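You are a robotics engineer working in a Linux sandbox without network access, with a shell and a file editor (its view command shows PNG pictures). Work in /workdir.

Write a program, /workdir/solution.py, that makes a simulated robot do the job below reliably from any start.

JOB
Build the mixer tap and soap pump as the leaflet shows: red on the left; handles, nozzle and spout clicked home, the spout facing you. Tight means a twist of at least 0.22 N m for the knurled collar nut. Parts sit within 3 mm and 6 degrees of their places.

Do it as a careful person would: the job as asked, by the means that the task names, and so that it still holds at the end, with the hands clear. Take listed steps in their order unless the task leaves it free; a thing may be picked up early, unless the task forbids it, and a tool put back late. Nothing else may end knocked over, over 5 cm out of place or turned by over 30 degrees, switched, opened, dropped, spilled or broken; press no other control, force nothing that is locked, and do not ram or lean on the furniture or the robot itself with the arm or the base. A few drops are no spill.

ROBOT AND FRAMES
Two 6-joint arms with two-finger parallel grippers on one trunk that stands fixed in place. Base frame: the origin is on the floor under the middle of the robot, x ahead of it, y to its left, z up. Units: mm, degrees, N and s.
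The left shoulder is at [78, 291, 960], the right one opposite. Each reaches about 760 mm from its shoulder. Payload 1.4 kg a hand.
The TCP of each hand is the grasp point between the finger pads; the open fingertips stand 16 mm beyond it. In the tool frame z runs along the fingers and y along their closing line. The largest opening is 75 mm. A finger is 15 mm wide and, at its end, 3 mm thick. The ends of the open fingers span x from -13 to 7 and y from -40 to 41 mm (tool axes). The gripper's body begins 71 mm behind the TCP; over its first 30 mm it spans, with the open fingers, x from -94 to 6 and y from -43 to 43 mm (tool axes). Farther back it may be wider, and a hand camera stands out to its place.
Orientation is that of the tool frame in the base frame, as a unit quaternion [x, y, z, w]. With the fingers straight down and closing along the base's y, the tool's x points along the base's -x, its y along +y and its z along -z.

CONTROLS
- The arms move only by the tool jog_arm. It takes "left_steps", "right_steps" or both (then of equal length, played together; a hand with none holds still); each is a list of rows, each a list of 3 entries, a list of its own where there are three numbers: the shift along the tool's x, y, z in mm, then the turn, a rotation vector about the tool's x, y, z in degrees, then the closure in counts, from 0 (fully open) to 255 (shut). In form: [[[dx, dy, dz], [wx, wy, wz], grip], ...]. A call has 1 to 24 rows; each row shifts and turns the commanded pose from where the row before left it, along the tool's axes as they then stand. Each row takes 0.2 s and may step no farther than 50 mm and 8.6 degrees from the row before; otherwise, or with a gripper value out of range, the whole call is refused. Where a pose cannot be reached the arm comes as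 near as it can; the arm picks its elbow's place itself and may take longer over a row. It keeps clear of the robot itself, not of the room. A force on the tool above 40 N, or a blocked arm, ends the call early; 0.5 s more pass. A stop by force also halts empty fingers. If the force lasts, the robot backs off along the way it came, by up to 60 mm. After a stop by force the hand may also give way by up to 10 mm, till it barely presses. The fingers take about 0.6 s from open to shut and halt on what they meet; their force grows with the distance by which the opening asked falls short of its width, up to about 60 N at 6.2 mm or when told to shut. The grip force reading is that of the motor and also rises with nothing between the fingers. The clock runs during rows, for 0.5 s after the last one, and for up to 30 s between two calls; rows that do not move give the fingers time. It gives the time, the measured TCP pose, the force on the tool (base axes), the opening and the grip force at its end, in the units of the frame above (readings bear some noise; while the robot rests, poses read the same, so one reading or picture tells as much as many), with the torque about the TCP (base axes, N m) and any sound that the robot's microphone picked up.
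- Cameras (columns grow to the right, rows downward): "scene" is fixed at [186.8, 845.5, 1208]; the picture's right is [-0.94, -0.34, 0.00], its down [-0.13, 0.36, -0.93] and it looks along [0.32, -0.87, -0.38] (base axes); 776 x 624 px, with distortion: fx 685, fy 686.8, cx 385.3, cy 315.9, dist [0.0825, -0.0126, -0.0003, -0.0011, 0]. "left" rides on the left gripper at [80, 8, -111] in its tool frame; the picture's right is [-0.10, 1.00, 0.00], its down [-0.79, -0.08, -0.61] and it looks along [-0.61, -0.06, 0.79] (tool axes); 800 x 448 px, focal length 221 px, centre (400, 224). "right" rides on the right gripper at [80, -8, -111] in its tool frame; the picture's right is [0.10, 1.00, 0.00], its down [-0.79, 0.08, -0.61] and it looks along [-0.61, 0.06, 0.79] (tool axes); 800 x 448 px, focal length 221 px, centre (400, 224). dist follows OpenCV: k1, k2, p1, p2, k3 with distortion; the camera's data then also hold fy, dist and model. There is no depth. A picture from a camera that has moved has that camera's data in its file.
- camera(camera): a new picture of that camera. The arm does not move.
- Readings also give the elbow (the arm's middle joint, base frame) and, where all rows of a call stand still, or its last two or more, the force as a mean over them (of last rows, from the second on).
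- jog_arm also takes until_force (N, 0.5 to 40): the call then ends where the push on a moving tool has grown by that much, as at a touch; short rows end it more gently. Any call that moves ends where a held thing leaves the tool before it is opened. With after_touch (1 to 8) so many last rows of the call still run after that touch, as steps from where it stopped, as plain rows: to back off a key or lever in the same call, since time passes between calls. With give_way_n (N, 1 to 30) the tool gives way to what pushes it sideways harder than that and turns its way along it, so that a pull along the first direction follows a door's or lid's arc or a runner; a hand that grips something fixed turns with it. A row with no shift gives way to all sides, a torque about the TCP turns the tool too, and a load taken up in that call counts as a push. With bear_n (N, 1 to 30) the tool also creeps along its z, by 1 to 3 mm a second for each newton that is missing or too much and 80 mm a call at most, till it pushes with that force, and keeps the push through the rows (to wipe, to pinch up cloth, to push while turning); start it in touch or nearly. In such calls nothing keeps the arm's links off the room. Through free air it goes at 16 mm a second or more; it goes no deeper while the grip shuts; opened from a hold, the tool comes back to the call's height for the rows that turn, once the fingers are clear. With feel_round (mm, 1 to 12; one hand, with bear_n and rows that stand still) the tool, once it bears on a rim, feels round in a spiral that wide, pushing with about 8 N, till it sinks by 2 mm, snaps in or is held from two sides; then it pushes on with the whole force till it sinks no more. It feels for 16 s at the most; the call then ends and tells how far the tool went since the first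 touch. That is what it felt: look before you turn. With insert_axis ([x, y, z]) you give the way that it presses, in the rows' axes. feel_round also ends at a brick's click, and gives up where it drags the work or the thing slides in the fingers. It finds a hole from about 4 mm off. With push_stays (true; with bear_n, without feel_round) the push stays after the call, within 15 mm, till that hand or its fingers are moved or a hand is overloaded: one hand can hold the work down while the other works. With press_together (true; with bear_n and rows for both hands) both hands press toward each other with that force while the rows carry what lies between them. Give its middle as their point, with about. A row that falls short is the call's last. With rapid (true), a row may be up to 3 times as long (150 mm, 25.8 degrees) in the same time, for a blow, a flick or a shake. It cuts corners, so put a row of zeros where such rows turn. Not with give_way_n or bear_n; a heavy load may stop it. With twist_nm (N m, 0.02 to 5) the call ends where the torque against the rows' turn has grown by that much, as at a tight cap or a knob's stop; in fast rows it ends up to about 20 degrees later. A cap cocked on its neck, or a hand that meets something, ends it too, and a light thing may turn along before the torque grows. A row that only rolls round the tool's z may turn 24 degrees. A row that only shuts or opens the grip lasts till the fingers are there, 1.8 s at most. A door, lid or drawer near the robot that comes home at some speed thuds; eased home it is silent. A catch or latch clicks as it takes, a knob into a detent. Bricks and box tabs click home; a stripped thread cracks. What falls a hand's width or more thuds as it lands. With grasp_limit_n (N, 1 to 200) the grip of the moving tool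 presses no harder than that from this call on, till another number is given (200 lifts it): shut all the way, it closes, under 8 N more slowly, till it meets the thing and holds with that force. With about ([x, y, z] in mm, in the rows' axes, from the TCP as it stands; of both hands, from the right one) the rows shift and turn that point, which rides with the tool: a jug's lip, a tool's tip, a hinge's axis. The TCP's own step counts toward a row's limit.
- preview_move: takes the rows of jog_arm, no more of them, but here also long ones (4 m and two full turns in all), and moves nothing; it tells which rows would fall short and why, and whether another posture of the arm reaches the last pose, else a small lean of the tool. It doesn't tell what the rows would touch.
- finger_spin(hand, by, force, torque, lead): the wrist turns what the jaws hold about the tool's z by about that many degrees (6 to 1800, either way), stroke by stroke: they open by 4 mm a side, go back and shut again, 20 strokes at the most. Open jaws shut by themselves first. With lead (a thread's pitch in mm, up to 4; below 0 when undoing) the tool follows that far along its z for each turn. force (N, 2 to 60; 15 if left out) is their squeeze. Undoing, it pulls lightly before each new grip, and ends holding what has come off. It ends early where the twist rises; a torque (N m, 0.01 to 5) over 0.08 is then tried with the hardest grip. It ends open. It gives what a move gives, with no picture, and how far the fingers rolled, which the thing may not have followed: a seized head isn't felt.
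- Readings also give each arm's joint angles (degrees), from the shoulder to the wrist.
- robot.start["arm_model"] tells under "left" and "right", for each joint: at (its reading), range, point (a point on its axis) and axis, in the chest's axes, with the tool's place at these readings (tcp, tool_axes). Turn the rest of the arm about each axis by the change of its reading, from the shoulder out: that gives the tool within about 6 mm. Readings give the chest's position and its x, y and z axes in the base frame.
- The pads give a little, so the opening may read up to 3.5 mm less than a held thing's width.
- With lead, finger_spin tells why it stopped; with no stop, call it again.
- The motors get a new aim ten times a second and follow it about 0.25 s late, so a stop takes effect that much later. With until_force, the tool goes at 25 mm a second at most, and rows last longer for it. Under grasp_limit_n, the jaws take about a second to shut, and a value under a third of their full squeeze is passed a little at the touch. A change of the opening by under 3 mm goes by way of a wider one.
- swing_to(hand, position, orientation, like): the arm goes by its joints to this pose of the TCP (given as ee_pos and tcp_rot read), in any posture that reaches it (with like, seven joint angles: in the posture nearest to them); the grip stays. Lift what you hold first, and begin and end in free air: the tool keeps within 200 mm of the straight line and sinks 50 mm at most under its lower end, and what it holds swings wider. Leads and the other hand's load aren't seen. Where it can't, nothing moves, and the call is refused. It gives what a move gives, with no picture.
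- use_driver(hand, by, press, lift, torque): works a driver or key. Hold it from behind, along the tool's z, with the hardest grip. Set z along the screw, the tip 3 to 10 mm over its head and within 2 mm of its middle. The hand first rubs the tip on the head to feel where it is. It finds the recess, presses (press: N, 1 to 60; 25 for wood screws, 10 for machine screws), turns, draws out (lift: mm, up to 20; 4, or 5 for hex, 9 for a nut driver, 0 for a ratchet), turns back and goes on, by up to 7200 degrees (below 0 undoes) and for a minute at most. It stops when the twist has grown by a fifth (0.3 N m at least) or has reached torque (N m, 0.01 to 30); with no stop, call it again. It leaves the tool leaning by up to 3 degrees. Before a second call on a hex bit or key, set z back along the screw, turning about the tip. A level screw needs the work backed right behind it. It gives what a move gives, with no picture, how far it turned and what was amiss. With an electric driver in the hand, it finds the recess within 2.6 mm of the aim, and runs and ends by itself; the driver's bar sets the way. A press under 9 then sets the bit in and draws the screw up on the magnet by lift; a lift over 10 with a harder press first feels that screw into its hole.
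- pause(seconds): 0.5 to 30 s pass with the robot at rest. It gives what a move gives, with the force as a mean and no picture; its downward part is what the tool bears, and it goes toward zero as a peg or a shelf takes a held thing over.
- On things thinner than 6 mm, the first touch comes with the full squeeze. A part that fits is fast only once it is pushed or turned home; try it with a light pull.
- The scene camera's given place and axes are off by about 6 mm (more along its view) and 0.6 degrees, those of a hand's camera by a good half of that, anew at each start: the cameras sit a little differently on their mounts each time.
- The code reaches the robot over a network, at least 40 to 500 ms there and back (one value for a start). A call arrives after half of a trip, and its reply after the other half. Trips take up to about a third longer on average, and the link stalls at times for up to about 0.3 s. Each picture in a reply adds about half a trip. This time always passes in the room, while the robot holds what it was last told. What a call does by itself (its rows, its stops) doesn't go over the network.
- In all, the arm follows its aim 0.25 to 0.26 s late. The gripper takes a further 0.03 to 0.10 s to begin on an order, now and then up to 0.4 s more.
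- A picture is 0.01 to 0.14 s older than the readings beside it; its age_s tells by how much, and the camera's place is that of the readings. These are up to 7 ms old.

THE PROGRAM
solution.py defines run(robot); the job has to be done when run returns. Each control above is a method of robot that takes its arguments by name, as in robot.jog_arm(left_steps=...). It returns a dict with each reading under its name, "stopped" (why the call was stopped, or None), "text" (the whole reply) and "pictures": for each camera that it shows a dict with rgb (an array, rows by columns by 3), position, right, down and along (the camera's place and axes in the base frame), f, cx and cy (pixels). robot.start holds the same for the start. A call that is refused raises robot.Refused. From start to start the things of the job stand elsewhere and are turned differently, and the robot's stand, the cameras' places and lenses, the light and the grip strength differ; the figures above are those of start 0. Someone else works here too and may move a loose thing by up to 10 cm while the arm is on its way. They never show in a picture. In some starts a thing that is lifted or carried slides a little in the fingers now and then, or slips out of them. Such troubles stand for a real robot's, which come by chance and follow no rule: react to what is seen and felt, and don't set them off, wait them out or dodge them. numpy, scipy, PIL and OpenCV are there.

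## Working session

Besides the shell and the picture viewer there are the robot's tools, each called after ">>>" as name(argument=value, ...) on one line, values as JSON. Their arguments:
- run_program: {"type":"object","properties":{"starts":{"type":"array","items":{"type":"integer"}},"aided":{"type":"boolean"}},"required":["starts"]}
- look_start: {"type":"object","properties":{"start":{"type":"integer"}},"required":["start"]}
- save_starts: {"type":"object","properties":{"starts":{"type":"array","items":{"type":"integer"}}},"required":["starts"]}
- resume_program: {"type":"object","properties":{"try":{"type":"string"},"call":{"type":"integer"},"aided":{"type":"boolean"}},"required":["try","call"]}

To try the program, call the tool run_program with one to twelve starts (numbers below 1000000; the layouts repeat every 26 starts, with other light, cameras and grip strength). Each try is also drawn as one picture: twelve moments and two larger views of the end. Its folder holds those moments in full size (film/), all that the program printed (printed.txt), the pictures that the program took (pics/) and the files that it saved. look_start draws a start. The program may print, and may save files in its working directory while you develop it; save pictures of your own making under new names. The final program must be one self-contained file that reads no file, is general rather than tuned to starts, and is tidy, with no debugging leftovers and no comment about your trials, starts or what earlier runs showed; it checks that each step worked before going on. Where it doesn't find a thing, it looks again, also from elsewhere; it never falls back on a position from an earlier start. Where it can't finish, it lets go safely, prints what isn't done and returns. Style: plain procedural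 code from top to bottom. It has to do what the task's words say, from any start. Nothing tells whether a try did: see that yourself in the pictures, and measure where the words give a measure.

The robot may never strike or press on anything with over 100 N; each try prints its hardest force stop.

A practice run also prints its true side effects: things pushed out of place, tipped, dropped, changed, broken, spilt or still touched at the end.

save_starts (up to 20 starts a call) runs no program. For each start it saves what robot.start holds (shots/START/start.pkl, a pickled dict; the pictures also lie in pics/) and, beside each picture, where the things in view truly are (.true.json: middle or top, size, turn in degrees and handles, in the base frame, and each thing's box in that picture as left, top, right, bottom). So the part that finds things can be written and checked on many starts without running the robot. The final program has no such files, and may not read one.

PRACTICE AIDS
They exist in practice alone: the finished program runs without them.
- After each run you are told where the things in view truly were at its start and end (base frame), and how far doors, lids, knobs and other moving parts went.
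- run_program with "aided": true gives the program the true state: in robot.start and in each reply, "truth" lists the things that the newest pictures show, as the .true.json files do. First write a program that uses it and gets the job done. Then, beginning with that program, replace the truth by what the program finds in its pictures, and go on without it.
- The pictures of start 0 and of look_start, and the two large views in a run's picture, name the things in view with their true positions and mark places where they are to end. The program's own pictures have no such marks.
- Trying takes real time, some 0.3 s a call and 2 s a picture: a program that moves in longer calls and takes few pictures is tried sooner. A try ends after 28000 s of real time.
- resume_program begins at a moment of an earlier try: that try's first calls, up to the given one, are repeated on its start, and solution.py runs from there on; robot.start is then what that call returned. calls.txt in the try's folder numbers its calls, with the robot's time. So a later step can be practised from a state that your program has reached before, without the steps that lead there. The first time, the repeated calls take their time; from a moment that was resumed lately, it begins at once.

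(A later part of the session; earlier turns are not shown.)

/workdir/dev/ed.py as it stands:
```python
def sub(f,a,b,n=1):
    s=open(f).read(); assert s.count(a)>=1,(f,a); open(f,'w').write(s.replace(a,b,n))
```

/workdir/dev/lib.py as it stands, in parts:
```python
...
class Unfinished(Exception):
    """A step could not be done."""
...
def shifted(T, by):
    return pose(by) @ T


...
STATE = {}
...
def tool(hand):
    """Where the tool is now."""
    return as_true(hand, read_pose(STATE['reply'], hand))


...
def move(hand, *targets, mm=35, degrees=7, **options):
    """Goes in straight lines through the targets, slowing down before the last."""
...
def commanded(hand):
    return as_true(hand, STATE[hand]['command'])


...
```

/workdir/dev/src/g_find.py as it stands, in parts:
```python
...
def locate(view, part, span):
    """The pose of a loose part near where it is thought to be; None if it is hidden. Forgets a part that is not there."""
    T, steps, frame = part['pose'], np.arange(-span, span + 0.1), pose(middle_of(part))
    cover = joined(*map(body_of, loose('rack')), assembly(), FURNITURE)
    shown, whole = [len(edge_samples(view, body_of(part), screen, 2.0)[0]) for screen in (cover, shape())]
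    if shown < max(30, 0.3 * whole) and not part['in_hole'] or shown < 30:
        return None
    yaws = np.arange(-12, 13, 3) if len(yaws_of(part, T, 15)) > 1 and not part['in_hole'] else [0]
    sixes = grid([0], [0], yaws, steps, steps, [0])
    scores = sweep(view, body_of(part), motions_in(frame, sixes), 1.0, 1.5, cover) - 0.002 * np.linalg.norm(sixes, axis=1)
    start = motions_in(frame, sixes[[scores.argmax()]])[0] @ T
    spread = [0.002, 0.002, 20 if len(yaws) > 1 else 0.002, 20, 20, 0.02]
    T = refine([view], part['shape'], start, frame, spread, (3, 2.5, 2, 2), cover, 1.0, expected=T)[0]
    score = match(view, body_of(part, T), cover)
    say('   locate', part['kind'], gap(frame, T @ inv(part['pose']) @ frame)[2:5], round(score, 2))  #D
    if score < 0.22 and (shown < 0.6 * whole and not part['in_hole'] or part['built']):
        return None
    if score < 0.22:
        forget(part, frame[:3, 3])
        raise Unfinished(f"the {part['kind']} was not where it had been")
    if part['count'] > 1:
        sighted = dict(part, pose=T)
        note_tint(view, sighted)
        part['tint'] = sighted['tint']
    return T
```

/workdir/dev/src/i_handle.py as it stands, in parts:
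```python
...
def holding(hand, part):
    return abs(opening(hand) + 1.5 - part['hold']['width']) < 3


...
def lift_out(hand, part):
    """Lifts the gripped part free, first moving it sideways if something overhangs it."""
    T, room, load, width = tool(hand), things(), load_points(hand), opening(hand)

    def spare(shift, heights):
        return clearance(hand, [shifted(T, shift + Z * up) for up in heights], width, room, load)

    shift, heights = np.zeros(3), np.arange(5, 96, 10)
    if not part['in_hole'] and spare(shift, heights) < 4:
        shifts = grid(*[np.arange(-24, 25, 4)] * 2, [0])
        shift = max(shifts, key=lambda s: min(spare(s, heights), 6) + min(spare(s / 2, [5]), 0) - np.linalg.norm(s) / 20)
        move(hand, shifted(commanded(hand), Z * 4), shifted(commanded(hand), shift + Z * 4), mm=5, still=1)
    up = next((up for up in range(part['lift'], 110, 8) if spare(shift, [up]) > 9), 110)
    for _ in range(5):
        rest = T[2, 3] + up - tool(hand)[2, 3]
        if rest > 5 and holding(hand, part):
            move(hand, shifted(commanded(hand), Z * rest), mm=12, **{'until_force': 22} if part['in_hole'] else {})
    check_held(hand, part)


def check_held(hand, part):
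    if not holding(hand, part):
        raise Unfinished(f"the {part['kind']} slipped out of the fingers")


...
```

>>> run_program(starts=[63,61,67,62])

```text
start 63: the program ran to its end; ended at 530 s after 279 calls; force stops 0; side effects: none; picture: runs/031_start63/film.png
truly, at the start (base frame, mm): red tap cartridge middle [417.0, 112.0, 755.0], turned -66.0 degrees; valve shroud middle [531.0, 230.0, 742.0], turned -78.0 degrees; blue tap cartridge middle [380.0, 172.0, 755.0], turned -123.0 degrees; valve shroud middle [514.0, 77.0, 742.0], turned -63.0 degrees; spout bush middle [354.0, -497.0, 747.0], turned -100.0 degrees; spout trim ring middle [419.0, -472.0, 736.0], turned -89.0 degrees; soap pump flange middle [370.0, -375.0, 760.0], turned -90.0 degrees; soap pump middle [440.0, -375.0, 778.0], turned -90.0 degrees; knurled collar nut middle [417.0, 238.0, 737.0], turned -91.0 degrees; red cross handle middle [645.0, 228.0, 744.0], turned -48.0 degrees; knurled collar nut middle [403.0, 13.0, 737.0], turned -103.0 degrees; blue cross handle middle [634.0, 95.0, 744.0], turned -43.0 degrees; swivel spout middle [559.0, -413.0, 842.0], turned 50.0 degrees; soap nozzle middle [530.0, -508.0, 742.0], turned 96.0 degrees
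truly, at the end (base frame, mm): red tap cartridge middle [417.0, 112.0, 755.0], turned -66.0 degrees; valve shroud middle [531.0, 230.0, 742.0], turned -78.0 degrees; blue tap cartridge middle [380.0, 172.0, 755.0], turned -123.0 degrees; valve shroud middle [514.0, 77.0, 742.0], turned -63.0 degrees; spout trim ring middle [541.0, -86.0, 863.0], turned -46.0 degrees; soap pump flange middle [370.0, -375.0, 760.0], turned -90.0 degrees; soap pump middle [440.0, -375.0, 778.0], turned -90.0 degrees; knurled collar nut middle [417.0, 238.0, 737.0], turned -91.0 degrees; red cross handle middle [645.0, 228.0, 744.0], turned -48.0 degrees; knurled collar nut middle [403.0, 13.0, 737.0], turned -103.0 degrees; blue cross handle middle [634.0, 95.0, 744.0], turned -43.0 degrees; swivel spout middle [486.0, -85.0, 937.0], turned -90.0 degrees; soap nozzle middle [530.0, -508.0, 742.0], turned 96.0 degrees; concrete sample middle [380.0, -675.0, 738.0], turned -87.0 degrees
truly, parts that move: brown mailer left inner wall turns from 90 (shut) to 0 (open) degrees: 0 at the start, 0 to 0 on the way, 0 at the end
The mixer tap and the soap pump are built.

start 61: the program ran to its end; ended at 674 s after 335 calls; force stops 0; side effects: none; picture: runs/031_start61/film.png
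truly, at the start (base frame, mm): red tap cartridge middle [369.0, 316.0, 755.0], turned -70.0 degrees; valve shroud middle [480.0, 281.0, 742.0], turned -84.0 degrees; blue tap cartridge middle [376.0, 142.0, 755.0], turned -121.0 degrees; valve shroud middle [543.0, 191.0, 742.0], turned -114.0 degrees; spout bush middle [339.0, -330.0, 747.0], turned -102.0 degrees; spout trim ring middle [411.0, -402.0, 736.0], turned -75.0 degrees; soap pump flange middle [370.0, -275.0, 760.0], turned -90.0 degrees; soap pump middle [440.0, -275.0, 778.0], turned -90.0 degrees; knurled collar nut middle [424.0, 354.0, 737.0], turned -84.0 degrees; red cross handle middle [572.0, 305.0, 744.0], turned -80.0 degrees; knurled collar nut middle [410.0, 212.0, 737.0], turned -91.0 degrees; blue cross handle middle [644.0, 205.0, 744.0], turned -41.0 degrees; swivel spout middle [559.0, -313.0, 842.0], turned 50.0 degrees; soap nozzle middle [516.0, -413.0, 742.0], turned 72.0 degrees
truly, at the end (base frame, mm): red tap cartridge middle [369.0, 316.0, 755.0], turned -70.0 degrees; valve shroud middle [480.0, 281.0, 742.0], turned -84.0 degrees; blue tap cartridge middle [376.0, 142.0, 755.0], turned -121.0 degrees; valve shroud middle [543.0, 191.0, 742.0], turned -114.0 degrees; spout trim ring middle [540.0, 14.0, 863.0], turned -103.0 degrees; soap pump flange middle [370.0, -275.0, 760.0], turned -90.0 degrees; soap pump middle [440.0, -275.0, 778.0], turned -90.0 degrees; knurled collar nut middle [424.0, 354.0, 737.0], turned -84.0 degrees; red cross handle middle [572.0, 305.0, 744.0], turned -80.0 degrees; knurled collar nut middle [410.0, 212.0, 737.0], turned -91.0 degrees; blue cross handle middle [669.0, 291.0, 744.0], turned -42.0 degrees; swivel spout middle [486.0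, 14.0, 937.0], turned -89.0 degrees; soap nozzle middle [516.0, -413.0, 742.0], turned 72.0 degrees; concrete sample middle [380.0, -575.0, 738.0], turned -87.0 degrees; oak sample middle [490.0, -575.0, 738.0], turned -94.0 degrees
The mixer tap and the soap pump are built.

start 67: the program ran to its end; ended at 516 s after 263 calls; force stops 0; side effects: none; picture: runs/031_start67/film.png
truly, at the start (base frame, mm): red tap cartridge middle [405.0, 377.0, 755.0], turned -72.0 degrees; valve shroud middle [488.0, 282.0, 742.0], turned -86.0 degrees; blue tap cartridge middle [399.0, 219.0, 755.0], turned -77.0 degrees; valve shroud middle [496.0, 205.0, 742.0], turned -93.0 degrees; spout bush middle [357.0, -347.0, 747.0], turned -71.0 degrees; spout trim ring middle [437.0, -414.0, 736.0], turned -90.0 degrees; soap pump flange middle [370.0, -275.0, 760.0], turned -90.0 degrees; soap pump middle [440.0, -275.0, 778.0], turned -90.0 degrees; knurled collar nut middle [406.0, 305.0, 737.0], turned -93.0 degrees; red cross handle middle [588.0, 344.0, 744.0], turned -41.0 degrees; knurled collar nut middle [411.0, 136.0, 737.0], turned -110.0 degrees; swivel spout middle [559.0, -313.0, 842.0], turned 50.0 degrees; soap nozzle middle [591.0, -437.0, 742.0], turned 77.0 degrees
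truly, at the end (base frame, mm): red tap cartridge middle [405.0, 377.0, 755.0], turned -72.0 degrees; valve shroud middle [488.0, 282.0, 742.0], turned -86.0 degrees; blue tap cartridge middle [399.0, 219.0, 755.0], turned -77.0 degrees; valve shroud middle [496.0, 205.0, 742.0], turned -93.0 degrees; spout trim ring middle [540.0, 14.0, 863.0], turned -41.0 degrees; soap pump flange middle [370.0, -275.0, 760.0], turned -90.0 degrees; soap pump middle [440.0, -275.0, 778.0], turned -90.0 degrees; knurled collar nut middle [406.0, 305.0, 737.0], turned -93.0 degrees; knurled collar nut middle [411.0, 136.0, 737.0], turned -110.0 degrees; blue cross handle middle [590.0, 207.0, 744.0], turned -46.0 degrees; swivel spout middle [486.0, 14.0, 937.0], turned -88.0 degrees; soap nozzle middle [591.0, -437.0, 742.0], turned 77.0 degrees; concrete sample middle [380.0, -575.0, 738.0], turned -87.0 degrees; oak sample middle [490.0, -575.0, 738.0], turned -94.0 degrees
The mixer tap and the soap pump are built.

start 62: the program ran to its end; ended at 618 s after 315 calls; force stops 0; side effects: none; picture: runs/031_start62/film.png
truly, at the start (base frame, mm): red tap cartridge middle [359.0, 356.0, 755.0], turned -82.0 degrees; valve shroud middle [358.0, 167.0, 742.0], turned -62.0 degrees; blue tap cartridge middle [406.0, 93.0, 755.0], turned -98.0 degrees; valve shroud middle [504.0, 210.0, 742.0], turned -117.0 degrees; spout bush middle [462.0, -376.0, 747.0], turned -95.0 degrees; spout trim ring middle [407.0, -399.0, 736.0], turned -89.0 degrees; soap pump flange middle [370.0, -275.0, 760.0], turned -90.0 degrees; soap pump middle [440.0, -275.0, 778.0], turned -90.0 degrees; knurled collar nut middle [427.0, 342.0, 737.0], turned -78.0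 degrees; red cross handle middle [575.0, 314.0, 744.0], turned -75.0 degrees; knurled collar nut middle [340.0, 90.0, 737.0], turned -113.0 degrees; blue cross handle middle [613.0, 206.0, 744.0], turned -19.0 degrees; swivel spout middle [559.0, -313.0, 842.0], turned 50.0 degrees; soap nozzle middle [591.0, -420.0, 742.0], turned 50.0 degrees
truly, at the end (base frame, mm): valve shroud middle [358.0, 167.0, 742.0], turned -62.0 degrees; blue tap cartridge middle [406.0, 93.0, 755.0], turned -98.0 degrees; valve shroud middle [504.0, 210.0, 742.0], turned -117.0 degrees; spout trim ring middle [541.0, 14.0, 863.0], turned -37.0 degrees; soap pump flange middle [370.0, -275.0, 760.0], turned -90.0 degrees; soap pump middle [440.0, -275.0, 778.0], turned -90.0 degrees; knurled collar nut middle [427.0, 342.0, 737.0], turned -78.0 degrees; red cross handle middle [575.0, 314.0, 744.0], turned -75.0 degrees; knurled collar nut middle [340.0, 90.0, 737.0], turned -113.0 degrees; blue cross handle middle [613.0, 206.0, 744.0], turned -19.0 degrees; swivel spout middle [486.0, 15.0, 937.0], turned -90.0 degrees; soap nozzle middle [591.0, -420.0, 742.0], turned 50.0 degrees; concrete sample middle [380.0, -575.0, 738.0], turned -87.0 degrees; oak sample middle [490.0, -575.0, 738.0], turned -94.0 degrees
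The mixer tap and the soap pump are built.
```

```bash
cd /workdir/dev; for s in 63 61 67 62; do echo == $s; awk '/^STEP spout$/{f=1} f' /workdir/runs/031_start$s/log.txt | grep -E "PLAN|STRAIGHTEN|MISHAP|FAILED|BASE|seen|leant|heard|force|locate|'grasp_limit_n': 200" | cut -c1-150; done
```

```text
== 63
PLAN spout right True [ -27.29 -289.79  -59.01] -> [ 0.  0. 30.] hold 0 tilt 40 headings [-40, 30] lean 0
   locate spout [-0.    4.59 -2.54] 0.62
   locate spout [-0.   -3.61  0.52] 0.58
  172 r 335.4 [ -24.8 -293.4   43.6] h-41 t38.1 lag [-1.6 -1.8 -2.2] F [-0.98, -0.1, 1.23] M [-0.02, -0.11, -0.07] w 16.9 59.1 {'grasp_limit_n': 200} 
  173 r 336.7 [ -24.5 -293.    44.8] h-41 t38.1 lag [39.1 -3.3 42.9] F [1.3, 1.0, 0.2] M [-0.12, -0.01, -0.04] w 16.9 58.8 {'until_force': 22} stopped
  174 r 338.0 [ -24.3 -292.1   45.6] h-41 t38.2 lag [40.8 -0.8 44.1] F [1.7, -0.4, -4.1] M [-0.17, -0.07, -0.01] w 16.9 58.8 {'until_force': 22} stopp
  175 r 341.0 [ -28.7 -291.2  103.1] h-40 t36.6 lag [ 4.7 -2.3 -0.3] F [-1.7, 0.1, -2.0] M [0.07, 0.07, -0.01] w 16.9 58.8 {'until_force': 22}  
  203 r 386.0 [ -2.2  -2.9 136. ] h30 t42.3 lag [ 1.1 -0.8 -2.9] F [-1.57, 0.85, 1.89] M [-0.39, 0.17, -0.14] w 16.9 58.9   heard: snap
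   BASE 30.3 ['snap']
   seen spout 2 [0.49 0.51 0.53 0.54 0.56 0.56 0.55 0.5  0.47 0.44 0.45 0.43 0.41 0.4  0.38]
STRAIGHTEN 2 0.7 154.5 thought 148.19963399410588
PLAN swivel right 87 hold 0 tilt 55 headings [6, -267]
   locate spout [0.   3.22 2.69] 0.56
   locate spout [-0.   -3.09 -3.62] 0.49
  226 r 430.4 [ -4.    0.1 130.9] h5 t55.1 lag [ 1.2  0.3 -1.5] F [-0.93, -0.4, 0.82] M [0.08, -0.06, 0.0] w 17.1 59.5 {'grasp_limit_n': 200}  
  229 r 433.9 [ -5.1   0.  135.6] h5 t54.2 lag [6.8 0.3 0.7] F [2.72, 1.25, -5.3] M [0.0, -0.09, -0.02] w 17.1 59.3   heard: pop
  237 r 447.4 [  0.4  -3.2 131.5] h-267 t55.7 lag [-4.   3.3 -0.4] F [-0.55, 0.33, 3.71] M [-0.17, -0.38, -0.15] w 17.1 58.9   heard: snap
STRAIGHTEN 2 0.8 67.5 thought 67.5014962045107
PLAN swivel right 68 hold 0 tilt 65 headings [22, 90]
   locate spout [0.   1.85 3.09] 0.52
   locate spout [-0.   -3.5  -4.04] 0.47
  258 r 490.5 [ -5.9  -1.6 131.1] h23 t65.0 lag [-0.2  0.8 -2.2] F [-1.4, -0.47, 0.81] M [0.0, -0.09, 0.02] w 17.4 59.4 {'grasp_limit_n': 200}  
  262 r 495.3 [ -7.3  -2.5 140. ] h23 t64.2 lag [ 5.3  0.5 -1.7] F [1.49, 0.81, -2.5] M [-0.01, -0.09, 0.04] w 17.4 58.8   heard: pop
  269 r 506.6 [ -0.9  -4.7 130.9] h-269 t65.1 lag [-1.3  3.6 -0.6] F [-2.54, -1.07, 2.62] M [-0.23, -0.57, -0.2] w 17.5 59.3   heard: snap
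STRAIGHTEN 2 0.73 0.0 thought 0.1095782385673535
== 61
PLAN spout right True [ -23.53 -291.02  -59.  ] -> [ 0.  0. 30.] hold 0 tilt 45 headings [-41, 30] lean 0
   locate spout [-0.    6.42  1.23] 0.58
   locate spout [ 0.   -2.85 -3.28] 0.57
  223 r 463.7 [ -21.6 -290.3   43.4] h-41 t42.7 lag [ 0.2 -2.3 -0.5] F [-0.12, 0.36, 1.54] M [0.07, 0.04, -0.03] w 17.2 50.0 {'grasp_limit_n': 200}  
  224 r 467.0 [ -25.  -288.3  100.3] h-41 t41.9 lag [ 6.3 -2.5  0.7] F [0.8, -0.7, -2.7] M [0.04, 0.02, 0.01] w 17.2 50.2 {'until_force': 22}  
  225 r 467.9 [ -24.9 -288.9  105.6] h-41 t41.8 lag [ 5.8 -2.8  0.9] F [-0.5, -0.6, -2.1] M [0.02, 0.08, 0.0] w 17.2 50.1 {'until_force': 22}  
  258 r 522.8 [  2.9   1.7 137.6] h30 t46.3 lag [-1.7 -2.7 -4.1] F [-4.38, -2.6, 4.8] M [0.07, -0.02, 0.05] w 17.2 49.5   heard: snap
   BASE 28.9 ['snap']
   seen spout 3 [0.46 0.47 0.46 0.47 0.5  0.52 0.52 0.45 0.4  0.37 0.37 0.34 0.32 0.32 0.33]
STRAIGHTEN 2 0.82 149.99999999999997 thought 147.85078582538472
PLAN swivel right 90 hold 0 tilt 60 headings [0, 90]
   locate spout [-0.    1.12  4.17] 0.41
   locate spout [-0.   -0.16 -5.2 ] 0.36
  282 r 566.1 [ -6.1   0.2 132.2] h-0 t59.9 lag [-1.1 -1.1 -1.6] F [-0.9, 0.24, 2.17] M [0.22, 0.0, -0.02] w 17.2 50.5 {'grasp_limit_n': 200}  
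  287 r 572.4 [ -8.3   1.3 142. ] h1 t58.6 lag [6.4 0.7 0.7] F [0.03, -0.14, -2.98] M [0.0, 0.07, 0.01] w 17.2 50.3   heard: pop
  294 r 585.5 [  2.   -4.6 133.1] h89 t59.4 lag [-3.3 -2.7 -1.2] F [1.63, 2.11, -0.08] M [-0.3, 0.48, 0.17] w 17.2 50.7   heard: snap
STRAIGHTEN 2 0.79 61.49999999999999 thought 60.39060208099019
PLAN swivel right 61 hold 0 tilt 65 headings [28, 90]
   locate spout [-0.    2.34  3.88] 0.45
   locate spout [ 0.   -1.63 -4.37] 0.42
  314 r 628.4 [ -5.   -1.8 130.5] h29 t65.0 lag [ 0.   1.  -1.6] F [-5.71, -3.46, 1.31] M [0.29, -0.73, 0.2] w 17.5 49.8 {'grasp_limit_n': 200}  
  316 r 630.9 [ -4.6  -2.7 132.1] h29 t64.6 lag [4.9 0.3 0.9] F [-0.91, -0.97, -4.34] M [-0.04, -0.1, 0.02] w 17.4 50.2   heard: pop
  324 r 644.4 [  1.6  -2.8 131. ] h-268 t65.6 lag [-5.9  2.2 -0.7] F [-2.6, 0.59, 2.18] M [-0.18, -0.32, -0.18] w 17.4 49.6   heard: snap
STRAIGHTEN 2 0.73 0.0 thought -0.04194526952065536
== 67
PLAN spout right True [ -27.13 -290.2   -59.01] -> [ 0.  0. 30.] hold 0 tilt 40 headings [-40, 40] lean 0
   locate spout [-0.    2.59 -3.34] 0.69
   locate spout [ 0.   -3.28  2.32] 0.64
  156 r 308.8 [ -25.9 -293.3   42.9] h-40 t37.9 lag [-0.4 -0.2 -1.9] F [0.99, 0.18, 0.68] M [0.0, -0.01, -0.01] w 17.0 56.6 {'grasp_limit_n': 200}  
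  157 r 310.3 [ -25.4 -292.2   44.3] h-40 t37.8 lag [36.7  0.3 46.2] F [1.4, -0.2, -0.6] M [-0.1, 0.02, -0.04] w 16.9 57.5 {'until_force': 22} stopped
  158 r 311.8 [ -25.4 -292.2   45. ] h-41 t37.6 lag [36.5 -0.5 47.7] F [0.9, 0.8, -2.8] M [-0.29, -0.07, -0.09] w 16.9 57.1 {'until_force': 22} stoppe
  159 r 313.2 [ -25.3 -292.4   45.1] h-41 t37.4 lag [36.1 -0.8 47.8] F [0.2, 0.7, -3.6] M [-0.37, -0.16, -0.07] w 16.9 57.4 {'until_force': 22} stoppe
  160 r 316.3 [ -28.4 -292.3  104.1] h-40 t37.0 lag [ 2.4 -2.  -0.9] F [2.2, 0.7, -1.9] M [0.05, 0.06, 0.01] w 16.9 56.6 {'until_force': 22}  
  183 r 358.3 [ -1.4  -2.4 135.8] h40 t40.5 lag [ 4.9  4.2 -6.9] F [-3.37, -1.17, 6.44] M [-0.04, -0.38, -0.09] w 16.9 57.0   heard: snap
   BASE 31.3 ['snap']
   seen spout 3 [0.4  0.44 0.45 0.47 0.5  0.5  0.49 0.45 0.41 0.37 0.35 0.32 0.32 0.32 0.32]
STRAIGHTEN 2 0.73 140.99999999999997 thought 139.83345097222988
PLAN swivel right 87 hold 0 tilt 60 headings [-21, 66]
   locate spout [-0.    3.69 -1.25] 0.46
   locate spout [ 0.   -1.41 -1.53] 0.4
  206 r 402.1 [ -5.2   0.6 130. ] h-21 t59.8 lag [ 0.5 -1.9 -0.3] F [-0.92, -0.99, 0.02] M [0.01, 0.02, -0.01] w 17.2 57.0 {'grasp_limit_n': 200}  
  211 r 408.5 [ -7.7   2.5 139.2] h-20 t58.3 lag [ 9.3 -1.1  1.2] F [0.73, 0.37, -2.47] M [0.03, 0.04, 0.02] w 17.2 56.9   heard: pop
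  217 r 420.2 [ -3.7  -9.2 130.5] h66 t59.9 lag [ 0.6  1.  -0.8] F [1.25, 0.72, 0.42] M [-0.31, 0.27, 0.12] w 17.3 56.6   heard: snap
STRAIGHTEN 2 0.81 57.000000000000036 thought 54.41609006795763
PLAN swivel right 57 hold 0 tilt 65 headings [33, 90]
   locate spout [0.   0.26 1.55] 0.48
   locate spout [ 0.    0.08 -2.81] 0.49
  237 r 462.5 [ -5.5  -3.9 131.2] h33 t65.2 lag [-0.7  0.7 -1.2] F [-0.53, -0.15, 1.77] M [-0.19, 0.06, -0.05] w 17.4 57.3 {'grasp_limit_n': 200}  
  241 r 467.6 [ -7.   -5.1 138.5] h33 t63.8 lag [ 6.3  0.5 -0.2] F [1.45, 0.51, -2.92] M [-0.04, -0.08, 0.01] w 17.3 56.4   heard: pop
  250 r 482.1 [ -1.1  -7.1 131.2] h-270 t65.2 lag [-4.   2.6 -2.4] F [-3.79, -1.73, 3.18] M [-0.37, -0.35, -0.22] w 17.4 56.7   heard: snap
STRAIGHTEN 2 0.72 -1.5 thought 0.3457987246680143
== 62
PLAN spout right True [ -27.47 -290.2   -59.01] -> [ 0.  0. 30.] hold 0 tilt 40 headings [-40, 40] lean 0
   locate spout [-0.    1.66 -3.33] 0.63
   locate spout [-0.   -1.6   0.82] 0.63
  205 r 410.4 [ -27.5 -292.9   43.3] h-40 t37.9 lag [ 0.1  0.1 -0.8] F [0.67, 0.22, 0.38] M [0.03, -0.02, -0.01] w 17.3 49.9 {'grasp_limit_n': 200}  
  206 r 411.9 [ -27.2 -292.7   44.4] h-40 t37.6 lag [36.5 -0.9 48.2] F [1.2, 0.7, -1.5] M [-0.17, 0.01, -0.01] w 17.3 49.4 {'until_force': 22} stopped
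  207 r 413.4 [ -27.4 -292.7   45.1] h-41 t37.6 lag [35.9 -1.6 48.5] F [2.4, 2.1, -1.6] M [-0.17, -0.02, -0.03] w 17.3 49.9 {'until_force': 22} stoppe
  208 r 414.8 [ -27.5 -292.7   45.3] h-40 t37.6 lag [35.7 -1.6 48.3] F [1.7, 1.3, -3.2] M [-0.17, -0.06, -0.02] w 17.3 50.1 {'until_force': 22} stoppe
  209 r 418.0 [ -30.  -291.6  104.1] h-40 t36.9 lag [ 2.8 -0.7 -0.6] F [-0.6, 0.4, -2.8] M [0.08, 0.02, -0.01] w 17.3 50.2 {'until_force': 22}  
  235 r 462.8 [ -2.2  -3.9 135.4] h40 t40.1 lag [ 5.   2.6 -4.3] F [-5.05, -1.83, 5.43] M [-0.05, -0.78, -0.2] w 17.3 49.7   heard: snap
   BASE 30.2 ['snap']
   seen spout 2 [0.47 0.48 0.47 0.52 0.55 0.55 0.51 0.47 0.41 0.39 0.38 0.38 0.35 0.36 0.35]
STRAIGHTEN 2 0.74 154.5 thought 140.63746117503956
PLAN swivel right 96 hold 0 tilt 55 headings [-5, -268]
   locate spout [-0.   -2.48  0.1 ] 0.38
   locate spout [ 0.   -0.87 -1.67] 0.34
  258 r 505.7 [ -9.4  -1.  132.6] h-4 t55.3 lag [ 0.1  1.7 -2.3] F [1.17, 2.56, 2.05] M [-0.36, 0.21, -0.14] w 17.5 50.1 {'grasp_limit_n': 200}  
  263 r 512.0 [-12.2  -0.  142.1] h-4 t53.9 lag [8.3 2.4 0.1] F [1.23, 0.8, -4.46] M [0.01, 0.03, 0.03] w 17.4 50.3   heard: pop
  270 r 525.4 [ -2.3  -7.3 132.5] h-267 t54.0 lag [-0.4  1.9 -0.9] F [-0.7, -1.21, 4.45] M [-0.22, -0.52, -0.17] w 17.5 49.8   heard: snap
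STRAIGHTEN 2 0.76 45.00000000000002 thought 58.37867702819739
PLAN swivel right 45 hold 0 tilt 65 headings [45, 90]
   locate spout [0.   3.56 3.41] 0.52
   locate spout [ 0.   -1.84 -2.62] 0.52
  292 r 570.6 [ -2.2  -2.4 132.4] h45 t65.0 lag [ 0.   4.2 -0.7] F [0.27, 1.01, 0.43] M [-0.17, -0.07, -0.01] w 17.5 49.4 {'grasp_limit_n': 200}  
  295 r 574.4 [ -2.   -3.7 137.3] h45 t64.4 lag [5.5 3.1 0.9] F [1.38, 1.92, -3.42] M [0.1, -0.11, -0.05] w 17.5 50.0   heard: pop
  303 r 587.3 [  1.1  -3.  131.5] h-269 t64.8 lag [-1.6  5.8  0.4] F [-5.2, -2.19, 2.2] M [-0.11, -0.38, -0.14] w 17.3 50.6   heard: snap
STRAIGHTEN 2 0.7 0.0 thought -0.20787356714953306
```

```bash
cd /workdir/dev; for s in 63 67 62; do grep -E "until_force.*stopped" /workdir/runs/031_start$s/log.txt | cut -c100-560; done; sed -n '170,177p' /workdir/runs/031_start63/calls.txt | cut -c1-250; for d in /workdir/runs/027_start* /workdir/runs/028_start*; do grep -E "stopped in row" $d/log.txt | grep -v twist_nm | cut -c1-200 | head -3; done; grep -h "until_force': 22" /workdir/runs/031_start*/log.txt | wc -l
```

```text
.01, -0.04] w 16.9 58.8 {'until_force': 22} stopped in row 2 (right hand): the force on the tool changed by as much as was asked; the commanded pose now lies on the row's line, as far along as the tool got stopped in row 2 (right hand): the force on the tool changed by as much as was asked; the commanded pose now lies on the row's line, as far along as the tool got
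-0.07, -0.01] w 16.9 58.8 {'until_force': 22} stopped in row 2 (right hand): the force on the tool changed by as much as was asked; the commanded pose now lies on the row's line, as far along as the tool got stopped in row 2 (right hand): the force on the tool changed by as much as was asked; the commanded pose now lies on the row's line, as far along as the tool got
.02, -0.04] w 16.9 57.5 {'until_force': 22} stopped in row 2 (right hand): the force on the tool changed by as much as was asked; the commanded pose now lies on the row's line, as far along as the tool got stopped in row 2 (right hand): the force on the tool changed by as much as was asked; the commanded pose now lies on the row's line, as far along as the tool got
0.07, -0.09] w 16.9 57.1 {'until_force': 22} stopped in row 2 (right hand): the force on the tool changed by as much as was asked; the commanded pose now lies on the row's line, as far along as the tool got stopped in row 2 (right hand): the force on the tool changed by as much as was asked; the commanded pose now lies on the row's line, as far along as the tool got
0.16, -0.07] w 16.9 57.4 {'until_force': 22} stopped in row 2 (right hand): the force on the tool changed by as much as was asked; the commanded pose now lies on the row's line, as far along as the tool got stopped in row 2 (right hand): the force on the tool changed by as much as was asked; the commanded pose now lies on the row's line, as far along as the tool got
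.01, -0.01] w 17.3 49.4 {'until_force': 22} stopped in row 2 (right hand): the force on the tool changed by as much as was asked; the commanded pose now lies on the row's line, as far along as the tool got stopped in row 2 (right hand): the force on the tool changed by as much as was asked; the commanded pose now lies on the row's line, as far along as the tool got
0.02, -0.03] w 17.3 49.9 {'until_force': 22} stopped in row 2 (right hand): the force on the tool changed by as much as was asked; the commanded pose now lies on the row's line, as far along as the tool got stopped in row 2 (right hand): the force on the tool changed by as much as was asked; the commanded pose now lies on the row's line, as far along as the tool got
0.06, -0.02] w 17.3 50.1 {'until_force': 22} stopped in row 2 (right hand): the force on the tool changed by as much as was asked; the commanded pose now lies on the row's line, as far along as the tool got stopped in row 2 (right hand): the force on the tool changed by as much as was asked; the commanded pose now lies on the row's line, as far along as the tool got
170 333.4 s jog_arm
171 334.4 s jog_arm
172 335.4 s jog_arm
173 336.7 s jog_arm
174 338.0 s jog_arm
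175 341.0 s jog_arm
176 345.6 s jog_arm
177 349.3 s jog_arm
  575 r 1059.4 [-207.  -355.1   12.1] h-2 t21.4 lag [ 248.7  173.8 -192.8] F [-1.2, 0.7, 0.6] M [-0.05, -0.05, 0.03] w 0.1 39.1  stopped in row 9 (right hand): the held thing left the tool; the comman
  695 l 1259.1 [-93.7 176.9  14.8] h-36 t28.2 lag [ 16.  177.9 -49.7] F [-0.7, 0.2, -0.2] M [0.0, 0.01, 0.02] w 0.1 37.3  stopped in row 8 (left hand): the held thing left the tool; the commanded pose
  719 l 1308.6 [-161.     3.8  -12. ] h-31 t29.6 lag [ 1.7 -0.8 -1. ] F [0.2, 0.1, 0.7] M [0.01, 0.0, -0.01] w 0.1 36.1  stopped in row 13 (left hand): the held thing left the tool; the commanded pose
  310 l 645.4 [-34.3  77.6 104.7] h24 t43.5 lag [ -90.5 -449.9  126.5] F [1.7, -1.6, 0.4] M [0.0, 0.05, -0.01] w 30.9 0.1  stopped in row 4 (left hand): the held thing left the tool; the commanded pos
  155 l 306.3 [-75.8 349.4  19.6] h10 t29.9 lag [1.7 0.3 1.3] F [0.29, -0.46, -0.74] M [0.0, 0.0, -0.02] w 0.0 40.4  stopped in row 1 (left hand): the held thing left the tool; the commanded pose is n
  367 r 724.0 [-62.8 -77.6  91.4] h36 t30.1 lag [62.7 27.2  4.8] F [2.3, 1.5, -1.0] M [0.0, 0.01, -0.01] w 0.0 39.0  stopped in row 14 (right hand): the held thing left the tool; the commanded pose is
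  308 l 701.2 [-15.4  88.1 137.4] h-17 t30.0 lag [  6.4   7.3 -13.1] F [1.5, -0.5, 0.2] M [-0.03, 0.0, -0.01] w 0.2 39.1  stopped in row 19 (left hand): the held thing left the tool; the commanded pos
  471 r 900.4 [-147.  -143.     6.3] h10 t29.5 lag [223.1 -34.4  -0.6] F [0.8, -0.3, -1.2] M [-0.01, 0.0, 0.01] w 0.0 41.1  stopped in row 17 (right hand): the held thing left the tool; the commanded 
  263 l 471.2 [-119.1  326.4   -9. ] h10 t29.9 lag [-1.6  0.4  0.9] F [-0.5, 0.4, 0.4] M [0.0, 0.0, -0.02] w 0.1 34.4  stopped in row 4 (left hand): the held thing left the tool; the commanded pose is
  588 r 1114.6 [ -16.8 -185.8  118.8] h18 t30.4 lag [  9.7  -8.2 -12.3] F [0.7, 0.2, 0.3] M [-0.03, 0.01, -0.02] w 0.1 38.6  stopped in row 10 (right hand): the held thing left the tool; the commanded
  942 r 1805.3 [-68.6 -55.3 133.6] h45 t55.5 lag [ 81.9  50.8 -33.9] F [1.8, 0.9, 0.7] M [-0.05, 0.04, 0.02] w 0.0 39.0  stopped in row 16 (right hand): the held thing left the tool; the commanded pos
  204 l 388.3 [-122.3  110.8   31.6] h-27 t35.3 lag [215.9  83.  -53.1] F [0.3, -1.3, -0.7] M [0.02, -0.02, 0.01] w 0.2 11.3  stopped in row 7 (left hand): the held thing left the tool; the commanded 
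  662 r 1269.2 [-115.4 -137.    12. ] h-7 t21.0 lag [119.6  70.2  25.5] F [-0.3, -0.7, 0.4] M [-0.01, 0.01, 0.02] w 0.2 41.5  stopped in row 11 (right hand): the held thing left the tool; the commande
  697 l 1363.8 [-208.6  -61.4  -15.3] h24 t31.5 lag [ 17.3   9.4 -30.5] F [0.1, 0.0, 0.2] M [0.02, 0.04, 0.0] w 42.4 0.1  stopped in row 3 (left hand): the arm was blocked (forearm on something outsid
13
```

```bash
cd /workdir/dev; export OMP_NUM_THREADS=1; cat > e2_.py <<'EOF'
from ed import sub
sub('src/i_handle.py', '''    for _ in range(5):
        rest = T[2, 3] + up - tool(hand)[2, 3]
        if rest > 5 and holding(hand, part):
            move(hand, shifted(commanded(hand), Z * rest), mm=12, **{'until_force': 22} if part['in_hole'] else {})
    check_held(hand, part)
''', '''    for limit in range(22, 35, 2):
        rest = T[2, 3] + up - tool(hand)[2, 3]
        if rest > 5 and holding(hand, part):
            move(hand, shifted(commanded(hand), Z * rest), mm=12, until_force=limit)
    check_held(hand, part)
    if STATE['reply']['stopped']:
        raise Unfinished(f"the {part['kind']} is stuck")
''')
EOF
python3 e2_.py; sh mk.sh; time python3 mock.py plain 19 23 11 2>&1 | cut -c1-200; grep -E "MISHAP|DRAG|^STEP|FOUND" /workdir/runs/028_start56/log.txt | tail -42 | cut -c1-120 | grep -B2 -A2 MISHAP
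```

```text
===== 19 The mixer tap and the soap pump are built. robot time 1468 calls 551 cpu 60 longest 2.4
      stroke left 37 120 -0.87
      stroke right 87 120 -0.87
   PLAN soap nozzle right False [ -49.93 -444.95  -65.  ] -> [-153.    0.  -65.] hold 0 tilt 30 headings [-32, -250] lean 0
   PLAN red handle left False [170. 298. -65.] -> [-195.  -50.  -65.] hold 2 tilt 40 headings [32, -60] lean 0
   PLAN blue handle left False [ 46. 183. -65.] -> [-153.    0.  -65.] hold 0 tilt 30 headings [-36, -30] lean 0
   STRAIGHTEN 2 1 139.99999999999991 thought 139.99999999999991
   STRAIGHTEN 2 1 53.672148591776505 thought 53.672148591776505
   STRAIGHTEN 2 1 4.760926549567303e-13 thought 4.760926549567303e-13
===== 23 The mixer tap and the soap pump are built. robot time 1440 calls 535 cpu 58 longest 1.9
      stroke left 37 120 -0.87
      stroke right 87 120 -0.87
   PLAN soap nozzle right False [  45.62 -439.25  -65.  ] -> [-153.    0.  -65.] hold 0 tilt 30 headings [-14, -260] lean 0
   PLAN blue handle left False [ 85. 175. -65.] -> [-153.    0.  -65.] hold 0 tilt 30 headings [29, -30] lean 0
   STRAIGHTEN 2 1 139.99999999999983 thought 139.99999999999983
   STRAIGHTEN 2 1 50.153308360113904 thought 50.153308360113904
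   STRAIGHTEN 2 1 1.5553190462459488e-13 thought 1.5553190462459488e-13
===== 11 The mixer tap and the soap pump are built. robot time 1441 calls 536 cpu 60 longest 2.2
      stroke left 22 110 -0.71
      stroke right 77 120 -0.87
   PLAN soap nozzle right False [ -31.38 -425.25  -65.  ] -> [-153.    0.  -65.] hold 0 tilt 30 headings [-24, 90] lean 0
   PLAN blue handle left False [ 94. 180. -65.] -> [-153.    0.  -65.] hold 0 tilt 35 headings [-43, -60] lean 0
   STRAIGHTEN 2 1 149.99999999999963 thought 149.99999999999963
   STRAIGHTEN 2 1 60.153308360113314 thought 60.153308360113314
   STRAIGHTEN 2 1 -5.178925710756246e-13 thought -5.178925710756246e-13
STEP right collar nut
STEP trim ring
MISHAP the right arm was stopped on its way 471
FOUND ring [-171.63 -214.65  -65.  ] tilt 0 yaw -0 tint 0.00
STEP left shroud
STEP right shroud
STEP soap pump
MISHAP the pump was not where it had been 604
FOUND pump [-102.23 -287.27  -57.  ] tilt 0 yaw 0 tint 0.00
MISHAP the pump was not where it had been 619
FOUND pump [-102.23 -287.27  -57.  ] tilt 0 yaw 0 tint 0.00
MISHAP the pump was not where it had been 695
FOUND pump [-102.23 -287.27  -57.  ] tilt 0 yaw 0 tint 0.00
STEP soap nozzle
STEP red handle
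STEP blue handle
MISHAP the handle was not where it had been 844
FOUND handle [ 64.65 172.33 -65.  ] tilt 0 yaw 16 tint -0.17
MISHAP the handle was not where it had been 856
FOUND handle [ 65.5  171.08 -65.  ] tilt 0 yaw 27 tint -0.17
MISHAP the handle was not where it had been 868
FOUND handle [ 64.89 171.46 -65.  ] tilt 0 yaw 15 tint -0.17
STEP spout
real	2m59.751s
user	2m52.222s
sys	0m7.148s
```

```bash
cd /workdir/dev; awk '/^STEP soap pump$/{f=1} /^STEP soap nozzle/{f=0} f' /workdir/runs/028_start56/log.txt | grep -E "PLAN|locate|MISHAP|FOUND|berth|DRAG" | cut -c1-150; awk '/^STEP blue handle$/{f=1} /^STEP spout$/{f=0} f' /workdir/runs/028_start56/log.txt | grep -E "PLAN|locate|MISHAP|FOUND|DRAG" | cut -c1-150; echo; for s in 54 58 61 62 63 65 67 68 70; do grep -E "locate (pump|handle)" /workdir/runs/028_start$s/log.txt | awk '{printf "%s:%s ", substr($2,1,1), $NF}'; echo; done; ls /workdir/runs/028_start56/pics | sed -n '1,3p'
```

```text
PLAN soap pump right True [-102.23 -287.27  -57.  ] -> [   0.  -170.   -30.6] hold 0 tilt 30 headings [0, 10] lean 0
   locate pump [ 0.    2.92 -3.03] 0.3
   locate pump [ 0.   -5.07 -5.39] 0.11
MISHAP the pump was not where it had been 604
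   berth pump 0.31 0.3101095508338907
   berth pump 0.38 0.3101095508338907
   berth pump 0.41 0.3101095508338907
FOUND pump [-102.23 -287.27  -57.  ] tilt 0 yaw 0 tint 0.00
PLAN soap pump right True [-102.23 -287.27  -57.  ] -> [   0.  -170.   -30.6] hold 0 tilt 30 headings [0, 10] lean 0
   locate pump [ 0.    3.76 -2.98] 0.26
   locate pump [ 0.   -0.59 -4.33] 0.18
MISHAP the pump was not where it had been 619
   berth pump 0.43 0.3101095508338907
   berth pump 0.34 0.3101095508338907
   berth pump 0.25 0.3101095508338907
   berth pump 0.25 0.3101095508338907
   berth pump 0.25 0.3101095508338907
   berth pump 0.25 0.3101095508338907
   berth pump 0.33 0.3101095508338907
   berth pump 0.33 0.3101095508338907
   berth pump 0.33 0.3101095508338907
   berth pump 0.33 0.3101095508338907
   berth pump 0.33 0.3101095508338907
   berth pump 0.33 0.3101095508338907
   berth pump 0.33 0.3101095508338907
   berth pump 0.33 0.3101095508338907
   berth pump 0.33 0.3101095508338907
   berth pump 0.33 0.3101095508338907
   berth pump 0.33 0.3101095508338907
   berth pump 0.33 0.3101095508338907
   berth pump 0.33 0.3101095508338907
   berth pump 0.33 0.3101095508338907
   berth pump 0.33 0.3101095508338907
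FOUND pump [-102.23 -287.27  -57.  ] tilt 0 yaw 0 tint 0.00
PLAN soap pump right True [-102.23 -287.27  -57.  ] -> [   0.  -170.   -30.6] hold 0 tilt 30 headings [0, 10] lean 0
   locate pump [-0.    3.91 -3.46] 0.22
   locate pump [-0.   -3.92 -2.94] 0.18
MISHAP the pump was not where it had been 695
   berth pump 0.43 0.3101095508338907
   berth pump 0.52 0.3101095508338907
FOUND pump [-102.23 -287.27  -57.  ] tilt 0 yaw 0 tint 0.00
PLAN soap pump right True [-102.23 -287.27  -57.  ] -> [   0.  -170.   -30.6] hold 0 tilt 30 headings [10, 10] lean 0
   locate pump [ 0.   -0.21 -3.43] 0.29
   locate pump [ 0.    5.4  -4.38] 0.32
PLAN blue handle left True [ 62.91 176.6  -65.  ] -> [  0. -75.  76.] hold 0 tilt 50 headings [-67, 0] lean 0
   locate handle [-0.49  0.04 -1.41] 0.46
   locate handle [ 2.08  1.4  -5.53] 0.2
MISHAP the handle was not where it had been 844
FOUND handle [ 64.65 172.33 -65.  ] tilt 0 yaw 16 tint -0.17
PLAN blue handle left True [ 64.65 172.33 -65.  ] -> [  0. -75.  76.] hold 0 tilt 50 headings [-74, 0] lean 0
   locate handle [ 6.78 -2.35  0.52] 0.44
   locate handle [ 1.25  1.76 -3.56] 0.21
MISHAP the handle was not where it had been 856
FOUND handle [ 65.5  171.08 -65.  ] tilt 0 yaw 27 tint -0.17
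PLAN blue handle left True [ 65.5  171.08 -65.  ] -> [  0. -75.  76.] hold 0 tilt 50 headings [-63, 0] lean 0
   locate handle [-3.52 -3.1   2.59] 0.44
   locate handle [ 1.63  2.19 -4.87] 0.2
MISHAP the handle was not where it had been 868
FOUND handle [ 64.89 171.46 -65.  ] tilt 0 yaw 15 tint -0.17
PLAN blue handle left True [ 64.89 171.46 -65.  ] -> [  0. -75.  76.] hold 0 tilt 50 headings [-75, 0] lean 0
   locate handle [ 7.6  -2.39  0.42] 0.42
   locate handle [ 2.76  3.73 -6.6 ] 0.3

h:0.47 h:0.38 h:0.41 h:0.16 h:0.43 h:0.38 p:0.78 p:0.6 h:0.43 h:0.35 h:0.52 h:0.42 
p:0.72 p:0.54 h:0.46 h:0.41 h:0.48 h:0.45 
p:0.75 p:0.54 h:0.46 h:0.42 h:0.44 h:0.38 
p:0.68 p:0.61 p:0.51 p:0.57 p:0.5 p:0.55 p:0.47 p:0.54 p:0.49 p:0.51 p:0.48 p:0.54 p:0.4 p:0.48 h:0.45 h:0.42 h:0.49 h:0.4 h:0.5 h:0.35 
p:0.76 p:0.47 h:0.45 h:0.5 h:0.42 h:0.4 h:0.5 h:0.38 
p:0.77 p:0.57 h:0.51 h:0.44 h:0.52 h:0.43 h:0.51 h:0.41 
p:0.77 p:0.5 h:0.45 h:0.44 h:0.5 h:0.38 
p:0.73 p:0.49 h:0.35 h:0.32 h:0.46 h:0.42 h:0.56 h:0.4 
p:0.77 p:0.64 h:0.37 h:0.36 h:0.45 h:0.37 h:0.49 h:0.43 
000_left.json
000_left.png
000_right.json
```

```bash
cd /workdir/dev; export OMP_NUM_THREADS=1; cat > e2_.py <<'EOF'
from ed import sub
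sub('src/g_find.py', "    if score < 0.22:\n        forget", "    if score < (0.22 if span > 4 else 0.16):\n        forget")
EOF
python3 e2_.py; sh mk.sh; grep -n "^ONLY\|^RESUME" /workdir/solution.py; python3 -c "import ast;ast.parse(open('/workdir/solution.py').read())"; cp -r src src_032; cp main.py main_032.py
```

```text
1888:RESUME = ''  #D
1889:ONLY = ()  #D
```

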